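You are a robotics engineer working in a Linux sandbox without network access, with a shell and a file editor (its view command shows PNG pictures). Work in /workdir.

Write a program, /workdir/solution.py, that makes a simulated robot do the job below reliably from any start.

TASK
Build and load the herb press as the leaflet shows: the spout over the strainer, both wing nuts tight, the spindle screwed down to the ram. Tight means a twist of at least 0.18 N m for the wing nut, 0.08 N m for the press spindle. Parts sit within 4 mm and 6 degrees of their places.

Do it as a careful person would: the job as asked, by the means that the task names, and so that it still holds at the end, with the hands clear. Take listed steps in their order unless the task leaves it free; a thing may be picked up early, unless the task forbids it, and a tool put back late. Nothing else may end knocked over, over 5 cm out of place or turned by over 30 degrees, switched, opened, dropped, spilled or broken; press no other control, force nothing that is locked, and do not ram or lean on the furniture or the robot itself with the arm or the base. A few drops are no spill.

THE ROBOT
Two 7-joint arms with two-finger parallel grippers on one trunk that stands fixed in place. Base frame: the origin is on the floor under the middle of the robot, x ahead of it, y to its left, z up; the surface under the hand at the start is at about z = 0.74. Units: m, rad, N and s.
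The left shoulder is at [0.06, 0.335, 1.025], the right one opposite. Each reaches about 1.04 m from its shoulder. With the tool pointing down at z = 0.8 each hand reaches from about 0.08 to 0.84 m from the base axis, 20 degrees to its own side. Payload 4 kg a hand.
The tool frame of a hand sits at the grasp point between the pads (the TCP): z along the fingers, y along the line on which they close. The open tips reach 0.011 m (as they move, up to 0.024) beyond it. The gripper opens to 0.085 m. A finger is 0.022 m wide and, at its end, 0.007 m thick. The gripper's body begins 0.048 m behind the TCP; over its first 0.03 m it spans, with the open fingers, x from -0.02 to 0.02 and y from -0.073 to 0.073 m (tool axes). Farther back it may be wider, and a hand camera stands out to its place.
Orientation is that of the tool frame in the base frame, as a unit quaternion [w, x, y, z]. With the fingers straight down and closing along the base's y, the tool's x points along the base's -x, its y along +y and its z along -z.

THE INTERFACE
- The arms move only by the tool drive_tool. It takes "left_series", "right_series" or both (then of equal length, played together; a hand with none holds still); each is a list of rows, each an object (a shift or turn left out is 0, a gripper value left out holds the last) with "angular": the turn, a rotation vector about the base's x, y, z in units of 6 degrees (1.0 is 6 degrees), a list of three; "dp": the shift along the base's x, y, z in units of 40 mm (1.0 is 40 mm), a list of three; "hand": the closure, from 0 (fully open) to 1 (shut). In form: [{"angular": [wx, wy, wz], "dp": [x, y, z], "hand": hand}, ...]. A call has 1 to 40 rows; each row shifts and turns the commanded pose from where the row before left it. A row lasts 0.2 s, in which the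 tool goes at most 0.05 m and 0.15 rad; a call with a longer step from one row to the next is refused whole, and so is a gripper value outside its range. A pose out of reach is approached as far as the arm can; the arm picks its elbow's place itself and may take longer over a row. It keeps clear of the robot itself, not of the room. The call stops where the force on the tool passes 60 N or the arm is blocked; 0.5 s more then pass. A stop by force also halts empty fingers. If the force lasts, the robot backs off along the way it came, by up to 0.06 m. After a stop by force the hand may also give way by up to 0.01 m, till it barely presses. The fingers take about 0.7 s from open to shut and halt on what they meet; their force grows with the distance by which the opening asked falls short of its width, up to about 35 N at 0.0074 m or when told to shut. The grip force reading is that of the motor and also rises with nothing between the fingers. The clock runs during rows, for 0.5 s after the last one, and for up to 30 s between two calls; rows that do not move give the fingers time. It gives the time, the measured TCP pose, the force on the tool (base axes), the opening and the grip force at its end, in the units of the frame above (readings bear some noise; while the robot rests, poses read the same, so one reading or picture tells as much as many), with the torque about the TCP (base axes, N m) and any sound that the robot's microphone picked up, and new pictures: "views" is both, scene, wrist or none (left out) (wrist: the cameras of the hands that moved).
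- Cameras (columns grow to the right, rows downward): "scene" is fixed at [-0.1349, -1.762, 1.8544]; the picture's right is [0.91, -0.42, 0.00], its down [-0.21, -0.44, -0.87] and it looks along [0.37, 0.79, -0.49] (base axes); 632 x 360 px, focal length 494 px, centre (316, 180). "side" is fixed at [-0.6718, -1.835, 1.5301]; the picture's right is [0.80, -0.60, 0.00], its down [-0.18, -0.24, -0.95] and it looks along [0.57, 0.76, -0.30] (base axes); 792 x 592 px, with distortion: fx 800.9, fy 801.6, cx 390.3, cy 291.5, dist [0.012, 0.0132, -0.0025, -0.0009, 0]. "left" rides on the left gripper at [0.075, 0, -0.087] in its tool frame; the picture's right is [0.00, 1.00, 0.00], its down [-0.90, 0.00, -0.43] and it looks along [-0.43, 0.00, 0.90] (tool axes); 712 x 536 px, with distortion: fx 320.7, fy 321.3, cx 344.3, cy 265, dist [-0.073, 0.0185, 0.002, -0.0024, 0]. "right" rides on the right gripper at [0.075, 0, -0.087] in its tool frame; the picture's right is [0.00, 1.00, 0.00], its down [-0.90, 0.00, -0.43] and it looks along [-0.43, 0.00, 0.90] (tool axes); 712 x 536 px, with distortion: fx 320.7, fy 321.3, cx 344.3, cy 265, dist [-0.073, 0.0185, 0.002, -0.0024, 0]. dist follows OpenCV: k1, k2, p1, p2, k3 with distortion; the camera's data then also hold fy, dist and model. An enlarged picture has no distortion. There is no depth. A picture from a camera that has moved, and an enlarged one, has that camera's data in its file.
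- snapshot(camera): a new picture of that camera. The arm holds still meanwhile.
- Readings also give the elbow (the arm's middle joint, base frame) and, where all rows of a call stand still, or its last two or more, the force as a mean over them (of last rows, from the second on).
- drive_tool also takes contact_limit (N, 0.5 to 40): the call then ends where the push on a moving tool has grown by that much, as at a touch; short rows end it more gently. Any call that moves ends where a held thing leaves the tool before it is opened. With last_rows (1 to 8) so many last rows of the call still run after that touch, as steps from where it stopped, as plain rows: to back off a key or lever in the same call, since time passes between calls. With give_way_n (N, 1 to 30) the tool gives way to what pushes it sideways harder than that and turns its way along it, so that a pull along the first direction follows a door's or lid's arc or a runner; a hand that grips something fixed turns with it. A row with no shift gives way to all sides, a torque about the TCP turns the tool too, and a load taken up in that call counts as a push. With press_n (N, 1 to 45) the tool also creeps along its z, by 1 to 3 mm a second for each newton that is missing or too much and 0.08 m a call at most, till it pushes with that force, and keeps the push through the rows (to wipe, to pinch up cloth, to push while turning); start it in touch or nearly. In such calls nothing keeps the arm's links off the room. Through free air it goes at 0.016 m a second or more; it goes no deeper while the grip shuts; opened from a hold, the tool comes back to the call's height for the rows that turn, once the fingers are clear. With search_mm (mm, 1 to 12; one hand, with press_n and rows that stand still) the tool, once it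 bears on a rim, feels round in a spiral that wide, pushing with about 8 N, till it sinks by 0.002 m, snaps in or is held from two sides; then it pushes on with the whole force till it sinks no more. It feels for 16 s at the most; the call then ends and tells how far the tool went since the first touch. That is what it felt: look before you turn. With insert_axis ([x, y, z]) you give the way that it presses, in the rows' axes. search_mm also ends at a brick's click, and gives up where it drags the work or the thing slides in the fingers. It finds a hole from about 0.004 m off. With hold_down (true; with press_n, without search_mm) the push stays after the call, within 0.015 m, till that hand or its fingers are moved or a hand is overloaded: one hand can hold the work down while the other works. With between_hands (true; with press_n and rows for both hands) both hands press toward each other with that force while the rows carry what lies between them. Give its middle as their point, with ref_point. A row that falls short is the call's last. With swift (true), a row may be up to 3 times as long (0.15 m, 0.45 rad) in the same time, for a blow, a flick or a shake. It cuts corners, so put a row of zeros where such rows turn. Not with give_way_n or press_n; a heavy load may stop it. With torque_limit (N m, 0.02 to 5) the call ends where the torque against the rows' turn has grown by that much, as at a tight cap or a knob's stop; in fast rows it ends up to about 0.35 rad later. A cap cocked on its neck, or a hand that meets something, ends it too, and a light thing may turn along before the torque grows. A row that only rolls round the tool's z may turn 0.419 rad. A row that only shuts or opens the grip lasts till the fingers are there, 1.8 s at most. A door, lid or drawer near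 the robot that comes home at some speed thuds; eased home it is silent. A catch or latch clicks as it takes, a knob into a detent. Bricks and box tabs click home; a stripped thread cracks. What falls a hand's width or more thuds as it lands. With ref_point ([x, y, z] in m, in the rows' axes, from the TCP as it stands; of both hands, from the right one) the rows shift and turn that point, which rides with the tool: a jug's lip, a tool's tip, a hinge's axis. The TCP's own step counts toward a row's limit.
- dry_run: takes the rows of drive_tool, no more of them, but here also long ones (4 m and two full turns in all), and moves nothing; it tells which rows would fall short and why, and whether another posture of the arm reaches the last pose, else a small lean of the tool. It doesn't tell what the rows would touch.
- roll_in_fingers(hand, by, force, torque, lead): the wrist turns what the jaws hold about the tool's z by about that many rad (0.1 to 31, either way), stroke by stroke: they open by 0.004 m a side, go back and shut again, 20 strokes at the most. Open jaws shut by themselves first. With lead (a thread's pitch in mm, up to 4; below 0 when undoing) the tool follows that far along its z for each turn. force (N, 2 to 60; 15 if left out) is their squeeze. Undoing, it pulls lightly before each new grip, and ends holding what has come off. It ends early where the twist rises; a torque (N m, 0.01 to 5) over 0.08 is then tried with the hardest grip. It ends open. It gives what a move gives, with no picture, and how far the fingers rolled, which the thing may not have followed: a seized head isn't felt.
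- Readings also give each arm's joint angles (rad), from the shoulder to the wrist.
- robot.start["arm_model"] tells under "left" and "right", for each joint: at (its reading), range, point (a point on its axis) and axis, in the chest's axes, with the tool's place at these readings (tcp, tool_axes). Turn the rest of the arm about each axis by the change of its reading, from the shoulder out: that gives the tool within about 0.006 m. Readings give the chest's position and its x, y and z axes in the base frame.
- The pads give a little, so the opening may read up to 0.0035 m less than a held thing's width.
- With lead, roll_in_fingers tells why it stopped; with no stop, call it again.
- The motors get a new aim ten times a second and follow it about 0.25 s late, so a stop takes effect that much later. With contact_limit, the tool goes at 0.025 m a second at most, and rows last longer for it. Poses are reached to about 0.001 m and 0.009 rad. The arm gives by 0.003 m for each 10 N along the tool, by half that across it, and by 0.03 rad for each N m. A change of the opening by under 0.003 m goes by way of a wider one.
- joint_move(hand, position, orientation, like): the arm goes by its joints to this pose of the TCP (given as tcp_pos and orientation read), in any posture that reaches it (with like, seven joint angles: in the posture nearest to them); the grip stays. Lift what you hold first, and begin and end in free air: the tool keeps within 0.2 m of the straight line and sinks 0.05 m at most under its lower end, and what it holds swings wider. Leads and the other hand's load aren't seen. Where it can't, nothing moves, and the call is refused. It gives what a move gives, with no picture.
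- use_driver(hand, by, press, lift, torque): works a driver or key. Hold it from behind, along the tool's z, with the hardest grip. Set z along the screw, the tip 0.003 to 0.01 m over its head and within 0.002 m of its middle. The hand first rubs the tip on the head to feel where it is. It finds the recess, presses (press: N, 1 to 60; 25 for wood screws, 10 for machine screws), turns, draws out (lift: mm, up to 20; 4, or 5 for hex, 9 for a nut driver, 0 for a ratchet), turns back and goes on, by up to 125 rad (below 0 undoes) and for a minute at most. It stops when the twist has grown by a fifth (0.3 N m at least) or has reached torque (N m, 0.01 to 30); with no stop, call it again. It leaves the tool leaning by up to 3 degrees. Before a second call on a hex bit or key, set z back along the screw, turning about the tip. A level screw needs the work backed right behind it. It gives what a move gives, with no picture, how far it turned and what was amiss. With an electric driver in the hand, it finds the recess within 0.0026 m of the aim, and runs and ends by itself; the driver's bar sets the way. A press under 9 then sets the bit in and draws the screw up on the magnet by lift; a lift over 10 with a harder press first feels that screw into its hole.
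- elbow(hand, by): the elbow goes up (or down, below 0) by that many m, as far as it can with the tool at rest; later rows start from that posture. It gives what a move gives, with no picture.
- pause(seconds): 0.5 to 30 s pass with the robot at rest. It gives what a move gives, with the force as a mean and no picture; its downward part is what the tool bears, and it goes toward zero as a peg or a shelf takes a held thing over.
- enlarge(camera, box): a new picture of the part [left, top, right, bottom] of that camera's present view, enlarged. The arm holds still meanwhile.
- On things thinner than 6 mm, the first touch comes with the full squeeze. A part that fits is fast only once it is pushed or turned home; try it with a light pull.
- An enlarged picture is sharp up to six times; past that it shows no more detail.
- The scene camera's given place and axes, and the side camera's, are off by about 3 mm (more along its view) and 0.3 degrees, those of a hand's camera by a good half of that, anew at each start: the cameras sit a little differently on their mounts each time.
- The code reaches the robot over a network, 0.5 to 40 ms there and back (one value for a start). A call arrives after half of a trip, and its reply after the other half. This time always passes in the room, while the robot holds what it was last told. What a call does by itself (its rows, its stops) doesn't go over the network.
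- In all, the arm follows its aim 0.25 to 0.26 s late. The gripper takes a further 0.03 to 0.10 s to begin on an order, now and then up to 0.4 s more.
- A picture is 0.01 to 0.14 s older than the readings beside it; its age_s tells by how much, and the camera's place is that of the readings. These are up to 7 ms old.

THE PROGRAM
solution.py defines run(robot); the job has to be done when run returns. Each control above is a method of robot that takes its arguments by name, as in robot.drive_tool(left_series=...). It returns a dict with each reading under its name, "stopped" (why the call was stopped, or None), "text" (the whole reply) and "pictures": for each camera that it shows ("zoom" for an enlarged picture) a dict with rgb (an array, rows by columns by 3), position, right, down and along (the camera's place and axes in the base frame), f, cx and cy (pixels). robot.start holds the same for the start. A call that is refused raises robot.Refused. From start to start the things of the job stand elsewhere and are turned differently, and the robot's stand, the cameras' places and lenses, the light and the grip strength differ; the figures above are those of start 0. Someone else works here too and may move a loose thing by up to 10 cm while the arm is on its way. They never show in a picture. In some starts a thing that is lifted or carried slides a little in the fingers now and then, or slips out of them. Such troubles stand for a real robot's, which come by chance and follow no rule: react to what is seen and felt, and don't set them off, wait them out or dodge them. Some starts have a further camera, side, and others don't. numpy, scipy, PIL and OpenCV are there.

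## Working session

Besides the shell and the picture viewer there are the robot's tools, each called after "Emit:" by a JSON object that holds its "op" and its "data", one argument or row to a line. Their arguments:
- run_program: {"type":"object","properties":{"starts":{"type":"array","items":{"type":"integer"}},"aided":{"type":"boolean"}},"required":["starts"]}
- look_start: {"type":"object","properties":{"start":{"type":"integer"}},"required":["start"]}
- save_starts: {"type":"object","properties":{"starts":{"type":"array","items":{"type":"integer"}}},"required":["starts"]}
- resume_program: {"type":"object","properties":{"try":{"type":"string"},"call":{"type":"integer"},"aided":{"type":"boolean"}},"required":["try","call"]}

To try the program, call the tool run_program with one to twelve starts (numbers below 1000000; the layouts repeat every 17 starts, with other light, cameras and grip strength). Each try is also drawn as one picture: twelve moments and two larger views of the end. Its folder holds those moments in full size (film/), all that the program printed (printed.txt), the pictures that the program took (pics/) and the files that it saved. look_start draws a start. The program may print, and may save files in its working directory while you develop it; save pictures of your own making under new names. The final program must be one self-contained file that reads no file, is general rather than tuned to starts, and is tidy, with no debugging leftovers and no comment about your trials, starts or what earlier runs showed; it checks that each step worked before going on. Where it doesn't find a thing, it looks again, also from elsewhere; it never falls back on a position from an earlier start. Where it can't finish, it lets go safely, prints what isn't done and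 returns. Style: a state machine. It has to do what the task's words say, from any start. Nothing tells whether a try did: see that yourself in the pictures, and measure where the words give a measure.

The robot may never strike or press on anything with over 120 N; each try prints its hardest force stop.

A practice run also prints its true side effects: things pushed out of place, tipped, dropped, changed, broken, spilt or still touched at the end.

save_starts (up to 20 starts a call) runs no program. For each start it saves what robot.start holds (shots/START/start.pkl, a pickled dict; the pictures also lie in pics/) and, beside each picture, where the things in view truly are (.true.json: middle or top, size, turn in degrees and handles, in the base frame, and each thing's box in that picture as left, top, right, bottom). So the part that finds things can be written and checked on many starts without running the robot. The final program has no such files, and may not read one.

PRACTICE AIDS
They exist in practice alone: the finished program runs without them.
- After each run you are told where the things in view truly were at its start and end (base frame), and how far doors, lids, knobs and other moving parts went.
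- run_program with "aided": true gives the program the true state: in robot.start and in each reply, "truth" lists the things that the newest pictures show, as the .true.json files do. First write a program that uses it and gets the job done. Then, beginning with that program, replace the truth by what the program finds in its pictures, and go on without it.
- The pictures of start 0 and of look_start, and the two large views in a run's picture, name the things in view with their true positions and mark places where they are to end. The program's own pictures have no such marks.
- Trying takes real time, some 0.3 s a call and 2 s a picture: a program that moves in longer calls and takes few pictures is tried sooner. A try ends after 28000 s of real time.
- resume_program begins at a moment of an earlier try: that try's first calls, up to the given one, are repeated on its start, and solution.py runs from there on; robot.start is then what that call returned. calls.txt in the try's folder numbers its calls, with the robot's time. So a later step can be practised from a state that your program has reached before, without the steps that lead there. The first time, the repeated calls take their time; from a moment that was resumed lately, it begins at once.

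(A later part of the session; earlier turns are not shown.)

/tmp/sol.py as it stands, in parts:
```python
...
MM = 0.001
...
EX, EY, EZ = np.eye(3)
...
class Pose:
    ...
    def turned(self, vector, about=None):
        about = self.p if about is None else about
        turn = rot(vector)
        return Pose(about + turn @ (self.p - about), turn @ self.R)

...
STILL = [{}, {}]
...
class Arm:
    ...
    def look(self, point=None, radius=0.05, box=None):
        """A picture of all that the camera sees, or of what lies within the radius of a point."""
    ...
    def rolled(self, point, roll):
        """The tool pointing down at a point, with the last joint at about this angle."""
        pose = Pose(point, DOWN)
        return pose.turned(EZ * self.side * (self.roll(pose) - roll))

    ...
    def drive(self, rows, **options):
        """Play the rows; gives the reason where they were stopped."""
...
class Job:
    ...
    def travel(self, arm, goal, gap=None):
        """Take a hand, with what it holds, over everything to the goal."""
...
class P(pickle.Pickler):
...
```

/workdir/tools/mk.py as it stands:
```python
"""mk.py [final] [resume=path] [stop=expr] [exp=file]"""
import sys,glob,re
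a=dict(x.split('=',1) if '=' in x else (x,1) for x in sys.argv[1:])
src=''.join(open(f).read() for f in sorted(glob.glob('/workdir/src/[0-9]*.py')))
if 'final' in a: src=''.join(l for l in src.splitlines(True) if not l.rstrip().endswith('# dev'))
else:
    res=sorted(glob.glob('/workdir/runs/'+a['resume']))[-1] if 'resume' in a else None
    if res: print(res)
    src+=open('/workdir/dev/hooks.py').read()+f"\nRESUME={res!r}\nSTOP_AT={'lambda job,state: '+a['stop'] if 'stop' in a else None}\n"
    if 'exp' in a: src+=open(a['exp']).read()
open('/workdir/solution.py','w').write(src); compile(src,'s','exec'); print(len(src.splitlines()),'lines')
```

View /workdir/view/c.png

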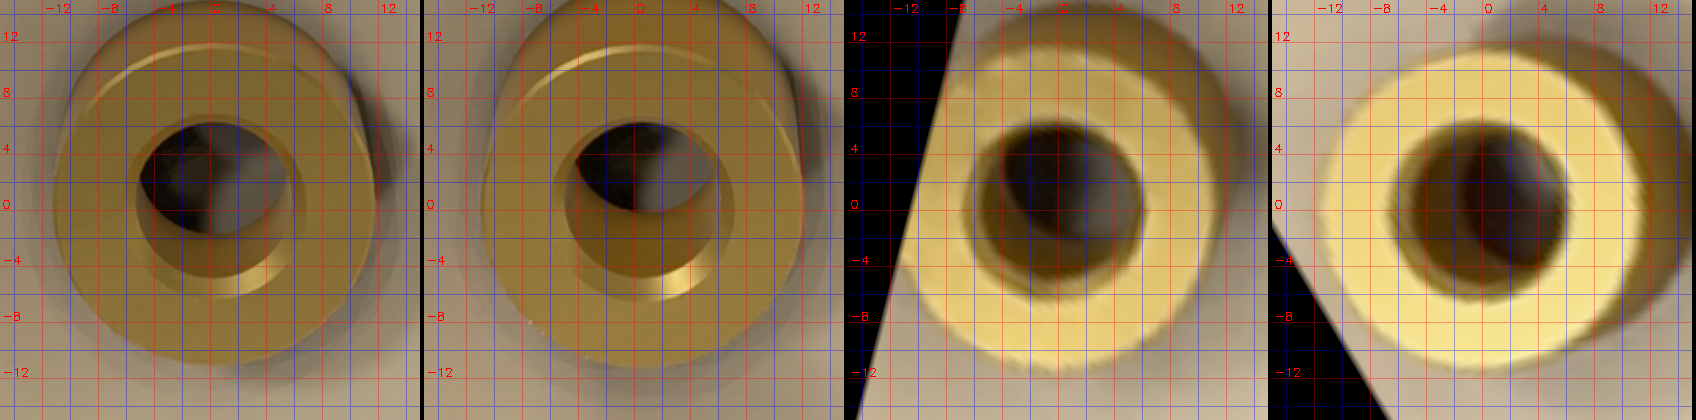

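```bash
cd /workdir && f=runs/013_start11/log.txt; (sed -n '/GRASP oil cup/,/CHOOSE oil cup/p' $f; sed -n '/call 63 real/,/CHECK strainer/p' $f;  sed -n '/ALIGN beam/,/CHECK beam/p' $f; sed -n '/INSERT herb/,/CHECK herb/p' $f) | sed -E 's/ q \[[^]]*\]//; s/^ +//' | cut -c1-260
```

```text
## GRASP oil cup call 30 real 113 cpu 37
. 31 91.1 l 6  [0.3946 0.0866 0.8077] yaw 105 gap 60.2 F [-1.00 0.30 0.60] M [0.01 0.03 0.03]
sight oil cup 0.506 [0.12 0.08 -0.01]
at [0.3950 0.0858 0.7402] tilt 0.426 views 8
. 33 92.7 l 3  [0.3960 0.0859 0.8078] yaw 105 gap 60.2 F [0.70 -1.10 0.10] M [0.02 0.04 0.04]
. 34 95.6 l 12 {'contact_limit': 4} [0.3954 0.0860 0.7752] yaw 105 gap 60.2 F [-0.40 0.00 -0.70] M [0.01 -0.04 0.03]
. 35 96.5 l 1  [0.3953 0.0856 0.7756] yaw 105 gap 45.9 F [0.70 0.70 -0.50] M [0.00 -0.01 0.02]
## CARRY oil cup call 35 real 120 cpu 37
aim True 0.034 [0.5116 -0.0185 0.7520] tool yaw 159
. 36 99.8 l 13  [0.5119 -0.0182 0.8126] yaw 159 gap 45.9 F [0.50 0.00 1.30] M [0.00 -0.01 -0.01]
## ALIGN oil cup call 36 real 125 cpu 37
frame 0.356 [0.17 -0.49 0.00] -0.0397
load (0.49 0.51) ([0.06 0.09 0.62] [-0.05 -0.37 -0.00]) ([-0.65 0.38 1.44] [-0.74 -0.79 0.06])
aim True 0.0158 [0.5118 -0.0190 0.7520] tool yaw 159
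. 39 101 l 3  [0.5114 -0.0184 0.7954] yaw 159 gap 45.9 F [0.30 -0.10 0.20] M [-0.01 -0.02 0.01]
load (0.582 0.588) ([-0.23 0.08 0.23] [-0.05 -0.14 -0.00]) ([-0.51 0.33 0.56] [-0.57 -0.31 0.01])
. 41 103 l 3  [0.5122 -0.0185 0.7952] yaw 159 gap 45.9 F [-0.10 -0.20 -0.40] M [0.03 -0.02 0.02]
. 42 104 l 3  [0.5112 -0.0187 0.7963] yaw 159 gap 45.9 F [-0.20 0.20 -0.10] M [0.03 -0.01 -0.02]
. 43 105 l 3  [0.5120 -0.0186 0.7943] yaw 159 gap 45.9 F [-0.30 -0.40 -0.20] M [0.02 -0.02 0.04]
. 44 106 l 3  [0.5120 -0.0189 0.7953] yaw 159 gap 45.9 F [-0.20 0.10 -0.40] M [0.04 -0.01 -0.01]
## INSERT oil cup call 44 real 137 cpu 38
. 45 109 l 9 {'contact_limit': 4} [0.5118 -0.0186 0.7874] yaw 159 gap 45.9 F [0.5000 -0.2000 0.8000] M [0.04 -0.03 0.02] stopped in row 9 (left hand): the force on the tool changed by as much as was asked; the commanded pose now lies on the row's line, as far 
lowered [0.14 0.22 0.87]
. 46 110 l 1  [0.5109 -0.0185 0.7874] yaw 159 gap 54.7 F [0.60 -0.40 -0.60] M [0.00 0.01 -0.02]
. 47 111 l 5  [0.5120 -0.0188 0.8362] yaw 159 gap 54.7 F [-0.20 -0.70 -0.50] M [-0.01 0.02 0.02]
## CHECK oil cup call 47 real 142 cpu 38
check 0.649 (0.523 1) [-0.53 -0.10 0.36] 0.279 -105
>> the oil cup is in place
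## CHOOSE oil cup call 48 real 143 cpu 39
## ALIGN strainer call 63 real 185 cpu 45
frame 0.372 [-0.04 -0.30 0.00] 0.0899
load (0.51 0.509) ([0.17 0.06 -0.16] [-0.05 0.21 -0.00]) ([0.63 0.01 -0.56] [0.12 0.94 0.00])
aim True 35.6 [0.5110 -0.0192 0.7740] tool yaw 129
. 66 142 l 3  [0.5086 -0.0169 0.8121] yaw 129 gap 49.7 F [-0.40 -0.30 -0.70] M [0.00 -0.04 0.00]
load (0.53 0.517) ([0.16 0.05 -0.14] [-0.07 0.22 0.00]) ([0.93 -0.16 -0.77] [0.71 1.49 0.03])
. 68 144 l 3  [0.5098 -0.0165 0.8117] yaw 129 gap 49.7 F [0.60 0.00 -0.50] M [0.02 -0.03 0.01]
. 69 145 l 3  [0.5096 -0.0169 0.8119] yaw 129 gap 49.7 F [0.3000 -0.5000 0.8000] M [-0.01 0.01 0.00]
## INSERT strainer call 69 real 196 cpu 47
. 70 148 l 10 {'contact_limit': 4} [0.5110 -0.0155 0.8011] yaw 129 gap 49.7 F [0.10 -0.70 0.90] M [0.00 -0.02 -0.01] stopped in row 10 (left hand): the force on the tool changed by as much as was asked; the commanded pose now lies on the row's line, as far alo
lowered [1.67 1.23 -0.01]
. 71 149 l 1  [0.5110 -0.0155 0.8011] yaw 129 gap 58.9 F [-0.70 -0.10 -0.20] M [-0.02 -0.01 0.03]
. 72 150 l 5  [0.5099 -0.0160 0.8473] yaw 129 gap 58.9 F [-0.40 0.30 0.00] M [0.00 0.01 -0.02]
## CHECK strainer call 72 real 201 cpu 47
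## ALIGN beam call 200 real 563 cpu 87
frame 0.411 [-0.11 0.29 0.00] -0.0333
load (0.74 0.748) ([0.80 -0.11 0.12] [-0.06 -0.01 -0.02]) ([0.83 -0.15 0.10] [0.01 -0.34 -0.02])
aim True 0.0179 [0.5954 -0.0268 0.8930] tool yaw -96
. 203 386 r 3  [0.5953 -0.0278 0.9556] yaw -96 gap 36.8 F [0.00 0.20 -1.80] M [0.02 0.01 -0.04]
. 204 387 r 3  [0.5968 -0.0268 0.9539] yaw -96 gap 36.8 F [-0.60 0.30 -1.40] M [0.00 -0.02 0.01]
. 205 388 r 3  [0.5956 -0.0277 0.9544] yaw -96 gap 36.8 F [0.60 0.40 -2.50] M [0.02 -0.01 -0.01]
load (0.708 0.711) ([0.04 -0.03 0.01] [-0.02 -0.07 0.00]) ([-0.01 -0.24 -0.00] [0.84 -0.31 -0.02])
## INSERT beam call 206 real 572 cpu 88
. 207 395 r 27 {'contact_limit': 4} [0.5954 -0.0281 0.9187] yaw -96 gap 36.8 F [-0.50 0.30 -1.40] M [-0.02 0.00 -0.02] stopped in row 27 (right hand): the force on the tool changed by as much as was asked; the commanded pose now lies on the row's line, as far 
lowered [-0.05 -0.45 0.72]
. 208 396 r 1  [0.5955 -0.0280 0.9189] yaw -96 gap 46.4 F [0.60 0.40 -0.60] M [-0.02 0.03 -0.01]
. 209 397 r 5  [0.5945 -0.0281 0.9681] yaw -96 gap 46.4 F [-0.40 0.20 0.00] M [-0.03 -0.01 -0.02]
## CHECK beam call 209 real 584 cpu 88
## INSERT herb bag call 143 real 414 cpu 73
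. 144 271 l 6 {'contact_limit': 4} [0.5899 -0.0272 0.8521] yaw 174 gap 48.9 F [0.90 0.70 1.90] M [0.00 -0.01 0.00] stopped in row 3 (left hand): the force on the tool changed by as much as was asked; the commanded pose now lies on the row's line, as far along 
lowered [-1.10 -0.22 4.71]
. 145 288 l 5 {'press_n': 8, 'search_mm': 3, 'insert_axis': [0, 0, -1]} [0.5885 -0.0257 0.8478] yaw 176 gap 48.1 F [-0.10 0.00 7.40] M [0.11 0.08 0.00] the left tool went since the first touch: [-0.001, 0.001, -0.0043]
searched [-2.50 1.28 0.41]
. 146 290 l 1  [0.5882 -0.0256 0.8477] yaw 176 gap 57.2 F [0.50 0.80 0.20] M [-0.01 0.05 -0.02]
. 147 291 l 5  [0.5879 -0.0249 0.8922] yaw 176 gap 57.2 F [-0.30 0.10 -0.30] M [0.01 0.01 0.01]
## CHECK herb bag call 147 real 449 cpu 73
```

```bash
cd /workdir && cat > dev/e1.py <<'E'
def experiment(job,state):
    arm=job.arm; rng=np.random.default_rng(1); out=[]
    job.travel(arm, arm.rolled((*job.frame.pose.p[:2],0.96),0.0).turned(EZ*0))
    cmd=np.zeros(3)
    for i in range(24):
        d=rng.normal(size=3)*[0.7,0.7,0.7]*MM*(1 if i<12 else 0.0)
        if i>=12: d=d+EZ*(0.015 if i%2==0 else -0.015)
        n=1 if i<12 else 10
        arm.drive([{'dp':(d/n/0.04).tolist()}]*n+STILL); cmd+=d
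        tcp=arm.tool
        v=arm.look(job.frame.middle-0.03*EZ,0.11)
        out.append((cmd.copy(),tcp,v))
    P(open('exp.pkl','wb')).dump((out,job))
E
python tools/mk.py resume='013*/c026_CHOOSE.pkl' exp=dev/e1.py
```

```text
/workdir/runs/013_start11/c026_CHOOSE.pkl
1732 lines
```

Emit:
{"op": "resume_program", "data": {
  "try": "013_start11",
  "call": 26
}}

```text
start 11: the program ran to its end; ended at 104 s after 49 calls; force stops 0; side effects: none; picture: runs/014_start11/film.png
truly, at the start (base frame, m): press frame middle [0.567, -0.024, 0.833], turned -96.0 degrees; oil cup middle [0.396, 0.086, 0.755], turned 165.0 degrees; brass strainer middle [0.38, 0.165, 0.749], turned 131.0 degrees; drip pan middle [0.546, 0.386, 0.757], turned 19.0 degrees; drain disc middle [0.709, 0.158, 0.745], turned -60.0 degrees; herb bag middle [0.665, 0.371, 0.757], turned 3.0 degrees; stave basket middle [0.722, -0.177, 0.767], turned -7.0 degrees; press ram middle [0.507, -0.314, 0.766], turned 78.0 degrees; press beam middle [0.446, -0.407, 0.765], turned -18.0 degrees; brass collar middle [0.484, -0.174, 0.744], turned -60.0 degrees; brass collar middle [0.414, -0.147, 0.744], turned -39.0 degrees; wing nut middle [0.402, -0.05, 0.75], turned -32.0 degrees; wing nut middle [0.733, -0.338, 0.75], turned 120.0 degrees; press spindle middle [0.612, -0.324, 0.784], turned 77.0 degrees; cream parts tray middle [0.534, -0.324, 0.76], turned -90.0 degrees; teal parts tray middle [0.562, 0.329, 0.746], turned -90.0 degrees
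truly, at the end (base frame, m): press frame middle [0.567, -0.024, 0.833], turned -96.0 degrees; oil cup middle [0.396, 0.086, 0.755], turned 165.0 degrees; brass strainer middle [0.38, 0.165, 0.749], turned 131.0 degrees; drip pan middle [0.546, 0.386, 0.757], turned 19.0 degrees; drain disc middle [0.709, 0.158, 0.745], turned -60.0 degrees; herb bag middle [0.665, 0.371, 0.757], turned 3.0 degrees; stave basket middle [0.722, -0.177, 0.767], turned -7.0 degrees; press ram middle [0.507, -0.314, 0.766], turned 78.0 degrees; press beam middle [0.446, -0.407, 0.765], turned -18.0 degrees; brass collar middle [0.484, -0.174, 0.744], turned -60.0 degrees; brass collar middle [0.414, -0.147, 0.744], turned -39.0 degrees; wing nut middle [0.402, -0.05, 0.75], turned -32.0 degrees; wing nut middle [0.733, -0.338, 0.75], turned 120.0 degrees; press spindle middle [0.612, -0.324, 0.784], turned 77.0 degrees; cream parts tray middle [0.534, -0.324, 0.76], turned -90.0 degrees; teal parts tray middle [0.562, 0.329, 0.746], turned -90.0 degrees
```

```bash
cd /workdir; ls; wc -l src/*.py dev/hooks.py tools/*.py; ls runs
```

```text
data
dev
pics
runs
shots
solution.py
src
start0
tools
view
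   96 src/10_geom.py
  180 src/20_shapes.py
  187 src/30_parts.py
  207 src/40_view.py
  173 src/45_search.py
  153 src/50_arm.py
  181 src/60_plan.py
  460 src/70_job.py
   79 dev/hooks.py
   11 tools/ed.py
   72 tools/lib.py
   11 tools/mk.py
   11 tools/sheet.py
   16 tools/truth.py
   35 tools/vt.py
 1872 total
002_start0
003_start0
004_start14
005_start14
006_start14
007_start11
008_start11
009_start11
010_start11
011_start0
011_start10
011_start3
011_start5
012_start1
012_start11
012_start12
012_start13
012_start15
012_start16
012_start2
012_start4
012_start6
012_start7
012_start8
012_start9
013_start11
014_start11
```

```bash
cd /workdir; cat src/10_geom.py src/20_shapes.py src/30_parts.py
```

```text
import math
from dataclasses import dataclass, field
from enum import Enum, auto
from functools import cached_property, lru_cache
from itertools import islice, product

import cv2
import numpy as np
from scipy.spatial.transform import Rotation

MM = 0.001
DEG = math.pi / 180
EX, EY, EZ = np.eye(3)
DOWN = np.diag([-1.0, 1.0, -1.0])
TABLE = 0.74


# ---------------------------------------------------------------- geometry

def unit(v):
    v = np.asarray(v, float)
    return v / np.maximum(np.linalg.norm(v, axis=-1, keepdims=True), 1e-12)


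def rot(vector):
    return Rotation.from_rotvec(vector).as_matrix()


def rotvec(matrix):
    return Rotation.from_matrix(matrix).as_rotvec()


def wrap(angle):
    return (angle + math.pi) % (2 * math.pi) - math.pi


def angle_between(a, b):
    return math.acos(np.clip(unit(a) @ unit(b), -1, 1))


def swing(a, b):
    """The shortest rotation that takes direction a to direction b."""
    axis = np.cross(a, b)
    if np.linalg.norm(axis) < 1e-9:
        axis = np.cross(a, EX if abs(a[0]) < 0.9 else EY)
    return rot(unit(axis) * angle_between(a, b))


class Pose:
    """A place p and a rotation matrix R."""

    def __init__(self, p=(0, 0, 0), R=None):
        self.p = np.array(p, float)
        self.R = np.eye(3) if R is None else np.array(R, float)

    def __matmul__(self, other):
        return Pose(self.p + self.R @ other.p, self.R @ other.R)

    def __call__(self, points):
        return np.asarray(points) @ self.R.T + self.p

    def local(self, points):
        return (np.asarray(points) - self.p) @ self.R

    def inverse(self):
        return Pose(-self.p @ self.R, self.R.T)

    def shifted(self, shift):
        return Pose(self.p + shift, self.R)

    def turned(self, vector, about=None):
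        about = self.p if about is None else about
        turn = rot(vector)
        return Pose(about + turn @ (self.p - about), turn @ self.R)

    @property
    def axis(self):
        return self.R[:, 2]

    @property
    def yaw(self):
        """The heading of the y axis, counted from the base's y."""
        return math.atan2(-self.R[0, 1], self.R[1, 1])


def flat(p, yaw=0.0):
    return Pose(p, rot(EZ * yaw))


def upright(pose):
    return Pose(pose.p, swing(pose.axis, EZ) @ pose.R)


def mean_pose(poses):
    turns = Rotation.from_matrix([pose.R for pose in poses])
    return Pose(np.mean([pose.p for pose in poses], axis=0), turns.mean().as_matrix())


# ---------------------------------------------------------------- shapes

class Shape:
    """Solids, sharp edges and coloured patches of a thing. They are given in mm and kept in m."""

    def __init__(self, step=2.0):
        self.step = step
        self.tubes, self.boxes, self.sides = [], [], []
        self.edge_points, self.edge_tangents = np.zeros((0, 3)), np.zeros((0, 3))
        self.patches = {}

    def tube(self, outer, inner, z0, z1, x=0, y=0):
        self.tubes.append(np.array([outer, inner, z0, z1, x, y]) * MM)
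        return self

    def box(self, x0, x1, y0, y1, z0, z1):
        self.boxes.append(np.array([[x0, y0, z0], [x1, y1, z1]]) * MM)
        return self

    def edges(self, points, tangents):
        self.edge_points = np.vstack([self.edge_points, points * MM])
        self.edge_tangents = np.vstack([self.edge_tangents, unit(tangents)])
        return self

    def around(self, r, start=0, end=360):
        count = max(6, int(max(24, 2 * math.pi * r / self.step) * (end - start) / 360))
        a = (start + (np.arange(count) + 0.5) / count * (end - start)) * DEG
        return np.c_[np.cos(a), np.sin(a), 0 * a]

    def along(self, p, q):
        p, q = np.array(p, float), np.array(q, float)
        count = max(3, int(np.linalg.norm(q - p) / self.step))
        return p + (np.arange(count)[:, None] + 0.5) / count * (q - p)

    def circle(self, r, z, x=0, y=0, start=0, end=360):
        u = self.around(r, start, end)
        return self.edges(r * u + [x, y, z], np.cross(EZ, u))

    def line(self, *corners):
        for p, q in zip(corners, corners[1:]):
            points = self.along(p, q)
            self.edges(points, np.tile(np.subtract(q, p), (len(points), 1)))
        return self

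    def side(self, r, z0, z1, x=0, y=0):
        """A cylinder's wall, whose outline depends on where it is seen from."""
        self.sides.append((r * MM, self.along([x, y, z0], [x, y, z1]) * MM))
        return self

    def patch(self, colour, points):
        self.patches[colour] = np.vstack([self.patches.get(colour, points[:0]), points * MM])
        return self

    def ring(self, colour, r, z, x=0, y=0):
        return self.patch(colour, r * self.around(r / 2) + [x, y, z])

    def stripe(self, colour, p, q):
        return self.patch(colour, self.along(p, q)[::2])

    def border(self, colour, x, y, z):
        corners = [(-x, -y, z), (x, -y, z), (x, y, z), (-x, y, z), (-x, -y, z)]
        return self.patch(colour, np.vstack([self.along(p, q)[::4] for p, q in zip(corners, corners[1:])]))

    def distance(self, points, stretch=1, filled=False):
        """Signed distance of points, in the shape's own frame, from its solids.

        Heights count stretch times. With filled, all that lies under a solid counts as solid too.
        """
        x, y, z = np.moveaxis(points, -1, 0)
        best = np.full(x.shape, np.inf)
        for outer, inner, z0, z1, cx, cy in self.tubes:
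            r = np.hypot(x - cx, y - cy)
            a = np.maximum(r - outer, inner - r) if inner else r - outer
            b = stretch * np.maximum(z0 - filled - z, z - z1)
            best = np.minimum(best, np.where((a > 0) & (b > 0), np.hypot(a, b), np.maximum(a, b)))
        for low, high in self.boxes:
            a, b = np.maximum(low[0] - x, x - high[0]), np.maximum(low[1] - y, y - high[1])
            c = stretch * np.maximum(low[2] - filled - z, z - high[2])
            outside = np.sqrt(np.maximum(a, 0) ** 2 + np.maximum(b, 0) ** 2 + np.maximum(c, 0) ** 2)
            best = np.minimum(best, np.where(outside > 0, outside, np.maximum(a, np.maximum(b, c))))
        return best

    def blocks(self, points, eye, grow):
        """Which of the lines from the points to the eye pass through the solids, made wider by grow."""
        ways = (eye - points + 1e-9)[:, None]
        starts = points[:, None] + 1 * MM * unit(ways)
        hit = np.zeros(len(points), bool)
        if self.boxes:
            low, high = np.moveaxis(self.boxes, 1, 0) + np.outer([-1, 1], [grow, grow, -0.5 * MM])[:, None]
            a, b = (low - starts) / ways, (high - starts) / ways
            hit |= (np.maximum(np.minimum(a, b).max(2), 0) < np.minimum(np.maximum(a, b).min(2), 0.9)).any(1)
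        if self.tubes:
            outer, inner, z0, z1, x, y = np.transpose(self.tubes)
            a, b = ((z - starts[..., 2]) / ways[..., 2] for z in (z0 + 0.5 * MM, z1 - 0.5 * MM))
            first, last = np.maximum(np.minimum(a, b), 0), np.minimum(np.maximum(a, b), 0.9)
            x, y, u, v = starts[..., 0] - x, starts[..., 1] - y, ways[..., 0], ways[..., 1]
            nearest = np.clip(-(x * u + y * v) / (u * u + v * v), first, last)
            r_first, r_near, r_last = (np.hypot(x + t * u, y + t * v) for t in (first, nearest, last))
            hit |= ((first < last) & (r_near < outer + grow) & (np.maximum(r_first, r_last) > inner - grow)).any(1)
        return hit

    def outline(self, eye):
        """Points and tangents of all the edges, as seen from a point in the shape's frame."""
        points, tangents = [self.edge_points], [self.edge_tangents]
        for r, middles in self.sides:
            to_eye = (eye - middles[0]) * [1, 1, 0]
            cos = r / max(np.linalg.norm(to_eye), 1e-9)
            if cos < 0.6:
                u = unit(to_eye)
                for sign in (1, -1):
                    points.append(middles + r * (cos * u + sign * math.sqrt(1 - cos ** 2) * np.cross(EZ, u)))
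                    tangents.append(np.tile(EZ, (len(middles), 1)))
        return np.vstack(points), np.vstack(tangents)

    @cached_property
    def bounds(self):
        corners = [[[x - r, y - r, z0], [x + r, y + r, z1]] for r, _, z0, z1, x, y in self.tubes]
        corners = np.vstack(corners + self.boxes)
        return np.array([corners.min(0), corners.max(0)])

    @cached_property
    def middle(self):
        return self.bounds.mean(0)

    @cached_property
    def radius(self):
        return np.linalg.norm(self.bounds[1] - self.middle)

    @lru_cache(64)
    def skin(self, step):
        """Points all over the solids' surfaces."""
        def span(a, b):
            return np.linspace(a, b, max(2, math.ceil((b - a) / step) + 1))
        points = []
        for outer, inner, z0, z1, x, y in self.tubes:
            for r in span(inner, outer):
                a = span(0, 2 * math.pi * max(r, 2 * step))[:-1] / max(r, 2 * step)
                for z in span(z0, z1) if r == outer else (z0, z1):
                    points.append(np.c_[x + r * np.cos(a), y + r * np.sin(a), z + 0 * a])
        for low, high in self.boxes:
            grid = np.stack(np.meshgrid(*map(span, low, high)), -1).reshape(-1, 3)
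            points.append(grid[((grid == low) | (grid == high)).any(1)])
        return np.vstack(points)


def fingertip(gap):
    """How far the fingertips reach beyond the TCP at this opening: the fingers swing on links."""
    return math.sqrt(0.05715 ** 2 - (gap / 2 - 0.0058) ** 2) - 0.0328


@lru_cache(64)
def gripper_shape(gap):
    tip, half = fingertip(gap) / MM, gap / 2 / MM
    s = Shape().box(-20, 20, -28, 28, -100, -46).tube(40, 0, -300, -97)
    s.box(-54, -27, -19, 19, -121, -77).box(62, 100, -16, 16, -118, -80).box(30, 82, -46, 46, -162, -138)
    for sign in (1, -1):
        for x, y0, y1, z0, z1 in (
                (11, half, half + 7, tip - 38, tip),
                (11, half + 7, half + 13.5, tip - 38, tip - 5.5),
                (16, half + 1, half + 22, tip - 52, tip - 35),
                (12, half + 18, half + 33, tip - 58, tip - 42),
                (19, half / 2 + 2, half / 2 + 24, tip - 70, tip - 50),
                (8, 40, 63 + half * 0.28, -95, tip - 58 - (42.5 - half) * 0.25)):
            s.box(-x, x, *sorted((sign * y0, sign * y1)), z0, z1)
    return s


def finger_outline(gap):
    """The fingers' edges as the hand's camera sees them."""
    tip, half = fingertip(gap) / MM, gap / 2 / MM
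    s = Shape(1)
    for sign in (1, -1):
        inner, outer = sign * half, sign * (half + 7)
        s.line((-10.5, inner, tip - 5), (-10.5, inner, tip - 15)).line((-6, inner, tip), (6, inner, tip))
        s.line((10.3, inner + sign, tip - 1.7), (10.3, outer - sign, tip - 1.7))
        s.line((11, outer, tip - 4), (11, outer, tip - 9))
        s.line((11, inner + 2 * sign, tip - 5), (11, inner + 2 * sign, tip - 25))
    return s


RING, PEDESTAL, POSTS = (0, -55), (0, 29), ((-80, 29), (80, 29))


def frame_shape():
    s = Shape(3).box(-110, 110, -90, 90, 0, 11.5).tube(28, 24, 11, 16.3, *RING).tube(28, 25.5, 16, 18, *RING)
    s.tube(36, 0, 11, 61, *PEDESTAL).tube(34, 0, 60, 63, *PEDESTAL)
    x, y = 109.7, 89.7
    for z in (0.7, 11):
        s.line((-x, -y, z), (x, -y, z), (x, y, z), (-x, y, z), (-x, -y, z))
    s.circle(28, 18, *RING).circle(24, 16.2, *RING).circle(36, 61, *PEDESTAL).side(36, 14, 59, *PEDESTAL)
    for x, y in POSTS:
        s.tube(13, 0, 11, 17, x, y).tube(8.9, 0, 17, 152.5, x, y).tube(4.7, 0, 152, 185.5, x, y)
        s.circle(13, 17, x, y).circle(8.9, 152.6, x, y).circle(4.1, 185.7, x, y)
        s.side(8.95, 20, 150, x, y).side(4.9, 157, 184, x, y)
        s.ring("steel", 11, 17, x, y)
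    return s.ring("green", 28, 63, *PEDESTAL).border("green", 102, 82, 12).border("not green", 119, 99, 12)


def tray_shape(colour):
    s = Shape(6).box(-120, 120, -150, 150, 0, 5)
    for sign in (1, -1):
        s.box(*sorted((sign * 116, sign * 120)), -150, 150, 0, 12)
        s.box(-120, 120, *sorted((sign * 146, sign * 150)), 0, 12)
    for x, y in ((120, 150), (116, 146)):
        s.line((-x, -y, 12), (x, -y, 12), (x, y, 12), (-x, y, 12), (-x, -y, 12))
    return s.border(colour, 107, 137, 5).border("not " + colour, 129, 159, 5)


def fitted_tray_shape():
    s = tray_shape("cream").tube(13, 0, 5, 40, 15, 95).circle(13, 40, 15, 95).circle(8, 40, 15, 95)
    for y in (-45, 45):
        s.box(60, 104, y - 4, y + 4, 5, 17)
        s.line((60, y - 4, 17), (104, y - 4, 17)).line((60, y + 4, 17), (104, y + 4, 17))
    for x in (-70, 5):
        s.tube(4, 0, 5, 13, x, -55).tube(4, 0, 5, 13, x, -110)
    return s


def leaflet_shape():
    s = Shape(6)
    for step in range(1, 16):
        s.box(-210, 210, step * 12, 190, 0, step * 16.7)
    s.line((-210, 130, 183), (-210, 0, 2), (210, 0, 2), (210, 130, 183))
    s.stripe("paper", (-200, 4, 6), (200, 4, 6)).stripe("wood", (-200, -9, 0), (200, -9, 0))
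    for sign in (1, -1):
        s.stripe("paper", (sign * 203, 5, 9), (sign * 203, 50, 72))
        s.stripe("not paper", (sign * 220, 5, 0), (sign * 220, 30, 0))
    return s


def cup_shape():
    s = Shape().tube(23, 20.8, 0, 30).tube(23, 0, 0, 3)
    s.circle(23, 30).circle(20.8, 30).circle(22.9, 0.7).side(23, 2, 29)
    return s.ring("white", 21.9, 30).ring("grey", 12, 30).ring("not white", 30, 30)


def strainer_shape():
    s = Shape().tube(25, 22.5, 7.5, 18).tube(19, 0, 0, 2.4).tube(20, 17, 2, 7.5)
    s.circle(25, 18).circle(22.5, 18).circle(25, 7.8).circle(15.5, 2.4).side(25, 8, 17)
    return s.ring("brass", 23.7, 18).ring("brass", 22.3, 13).ring("grey", 5, 3).ring("not brass", 32, 18)


def pan_shape():
    s = Shape(3).tube(52, 49.2, 5, 24).tube(52, 0, 5, 9).tube(39, 36, 0, 5).tube(3.7, 0, 9, 18)
    s.box(-8.5, 8.5, -78, -50, 5, 9).box(-8.5, -6.5, -78, -50, 9, 16).box(6.5, 8.5, -78, -50, 9, 16)
    s.circle(52, 23.9, start=-78, end=258).circle(49.2, 23.9, start=-78, end=258).side(52, 6, 23)
    s.line((-8.5, -53, 16), (-8.5, -78, 16)).line((8.5, -53, 16), (8.5, -78, 16))
    for x in (-6, 0, 6):
        s.stripe("grey", (x, -57, 14), (x, -77, 14))
    return s.ring("steel", 40, 12).ring("not steel", 60, 24)


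def disc_shape():
    s = Shape().tube(25.2, 4.5, 0, 11.2)
    s.circle(25.25, 11.3).circle(25.2, 0.7).circle(4.5, 10.3).side(25.2, 1, 10)
    return s.ring("black", 21.5, 11.3).ring("black", 12, 11.3).ring("not black", 32, 11.3)


def bag_shape():
    s = Shape().tube(23.3, 0, 5, 20).tube(20, 0, 0, 25)
    s.circle(24, 12.5).circle(22.6, 21.8).side(24, 9, 16)
    return s.ring("yellow", 18, 25).ring("yellow", 7, 25).ring("not yellow", 31, 20)


def basket_shape():
    s = Shape().tube(29, 26.5, 0, 54.5)
    s.circle(28.8, 54.5).circle(26.5, 54.5).circle(28.5, 0).side(29.2, 2, 54)
    return s.ring("brown", 27.6, 54.5).ring("brown", 27.6, 30).ring("not brown", 36, 54.5)


def ram_shape():
    s = Shape().tube(25.5, 0, 0, 7).tube(11.8, 0, 7, 41.5)
    s.circle(25.4, 7.2).circle(11.6, 41.3).circle(25.5, 1.2).side(12, 10, 40)
    return s.ring("steel", 22, 7.5).ring("grey", 6, 42).ring("not steel", 32, 7.5)


def beam_shape():
    s = Shape().box(-70, -14, -10.7, 10.7, 0, 15.7).box(14, 70, -10.7, 10.7, 0, 15.7)
    s.tube(18.8, 7.5, 0, 15.7).tube(13, 7.5, 15, 19.8).circle(12.9, 19.8).circle(7.5, 17.8).ring("brass", 11, 20)
    for sign in (1, -1):
        s.tube(14.4, 5.7, 0, 15.7, sign * 80).circle(5.7, 15.7, sign * 80).side(14.4, 1, 15, sign * 80)
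        for z in (0.3, 15.5):
            s.circle(14.4, z, sign * 80, start=90 - sign * 90 - 125, end=90 - sign * 90 + 125)
            s.circle(18.8, z, start=sign * 90 - 50, end=sign * 90 + 50)
            s.line((-69, sign * 10.8, z), (-17, sign * 10.8, z)).line((17, sign * 10.8, z), (69, sign * 10.8, z))
        s.stripe("green", (sign * 20, 0, 16), (sign * 72, 0, 16)).ring("green", 10, 16, sign * 80)
        s.stripe("not green", (-90, sign * 28, 16), (90, sign * 28, 16))
    return s


def collar_shape():
    s = Shape(1.5).tube(11.3, 5.3, 0, 8)
    s.circle(11.4, 7.8).circle(5.35, 7).circle(11.3, 0.3).side(11.35, 1, 8)
    return s.ring("brass", 8.5, 8.5).ring("not brass", 17, 8.5)


def nut_shape():
    s = Shape(1.5).tube(9.5, 5.2, 0, 10).circle(9.5, 9.7).circle(5.25, 9.7).circle(9.5, 0.6).ring("steel", 7.3, 10)
    for sign in (1, -1):
        s.box(*sorted((sign * 9, sign * 15)), -2, 2, 2, 13).box(*sorted((sign * 14, sign * 23)), -2, 2, 10, 19)
        for y in (-2, 2):
            s.line((sign * 9.5, y, 11), (sign * 15, y, 19), (sign * 20, y, 21), (sign * 23.5, y, 16))
        s.stripe("grey", (sign * 10, 0, 11), (sign * 22, 0, 17))
        s.stripe("not steel", (-16, sign * 15, 10), (16, sign * 15, 10))
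        s.stripe("not steel", (sign * 30, -8, 10), (sign * 30, 8, 10))
    return s


def spindle_shape():
    s = Shape().tube(6.8, 0, 0, 63).tube(25, 0, 63, 76)
    s.circle(25, 76).circle(25.2, 63).side(6.8, 3, 58).side(25.4, 64, 76)
    return s.ring("black", 21, 77).ring("black", 10, 78).ring("not black", 33, 77)


@dataclass(eq=False)
class Kind:
    """A kind of thing.

    least: the poorest match that still counts as seeing it. fold: how often it repeats in a turn about its axis
    (0: it is round). heights: how far above the table it may rest, in mm. slack: how far it may be off that, in mm
    and degrees.
    """
    name: str
    shape: Shape
    least: float
    fold: int = 0
    heights: tuple = (2.5,)
    slack: tuple = (3, 2)
    count: int = 1


FRAME = Kind("press frame", frame_shape(), 0.17, 1, (0,), (0, 0))
TEAL_TRAY = Kind("teal tray", tray_shape("teal"), 0.25, 2, (0,), (0, 0))
CREAM_TRAY = Kind("cream tray", fitted_tray_shape(), 0.25, 1, (0,), (0, 0))
LEAFLET = Kind("leaflet", leaflet_shape(), 0.25, 1, (0,), (0, 0))
CUP = Kind("oil cup", cup_shape(), 0.33)
STRAINER = Kind("strainer", strainer_shape(), 0.25, slack=(3, 5))
PAN = Kind("drip pan", pan_shape(), 0.3, 1)
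DISC = Kind("drain disc", disc_shape(), 0.3)
BAG = Kind("herb bag", bag_shape(), 0.2)
BASKET = Kind("stave basket", basket_shape(), 0.17)
RAM = Kind("ram", ram_shape(), 0.22)
BEAM = Kind("beam", beam_shape(), 0.28, 2, (2.5, 13), (5, 8))
COLLAR = Kind("collar", collar_shape(), 0.25, count=2)
NUT = Kind("wing nut", nut_shape(), 0.17, 2, slack=(3, 8), count=2)
SPINDLE = Kind("spindle", spindle_shape(), 0.28)
SUPPORTS = (FRAME, TEAL_TRAY, CREAM_TRAY)
FIXTURES = SUPPORTS + (LEAFLET,)
PARTS = (CUP, STRAINER, PAN, DISC, BAG, BASKET, RAM, BEAM, COLLAR, NUT, SPINDLE)

# Mean and spread of log(red / green), log(blue / green) and log(green), counted from the table's wood.
COLOURS = {
    "wood": ((0, 0, -0.1), (0.03, 0.035, 0.4)),
    "cream": ((-0.09, 0.12, 0.15), (0.025, 0.03, 0.35)),
    "teal": ((-0.68, 0.26, -0.35), (0.12, 0.04, 0.35)),
    "green": ((-0.47, 0.05, -0.5), (0.08, 0.04, 0.3)),
    "black": ((-0.13, 0.25, -0.95), (0.04, 0.05, 0.22)),
    "steel": ((-0.11, 0.215, -0.2), (0.035, 0.035, 0.25)),
    "grey": ((-0.11, 0.215, -0.3), (0.045, 0.04, 0.5)),
    "white": ((-0.12, 0.21, 0.2), (0.04, 0.035, 0.28)),
    "paper": ((-0.11, 0.2, 0.25), (0.035, 0.05, 0.35)),
    "brass": ((0.08, -0.46, -0.45), (0.06, 0.13, 0.3)),
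    "yellow": ((0.04, -0.36, -0.08), (0.03, 0.05, 0.22)),
    "brown": ((0.12, -0.11, -0.5), (0.045, 0.07, 0.35)),
}
```

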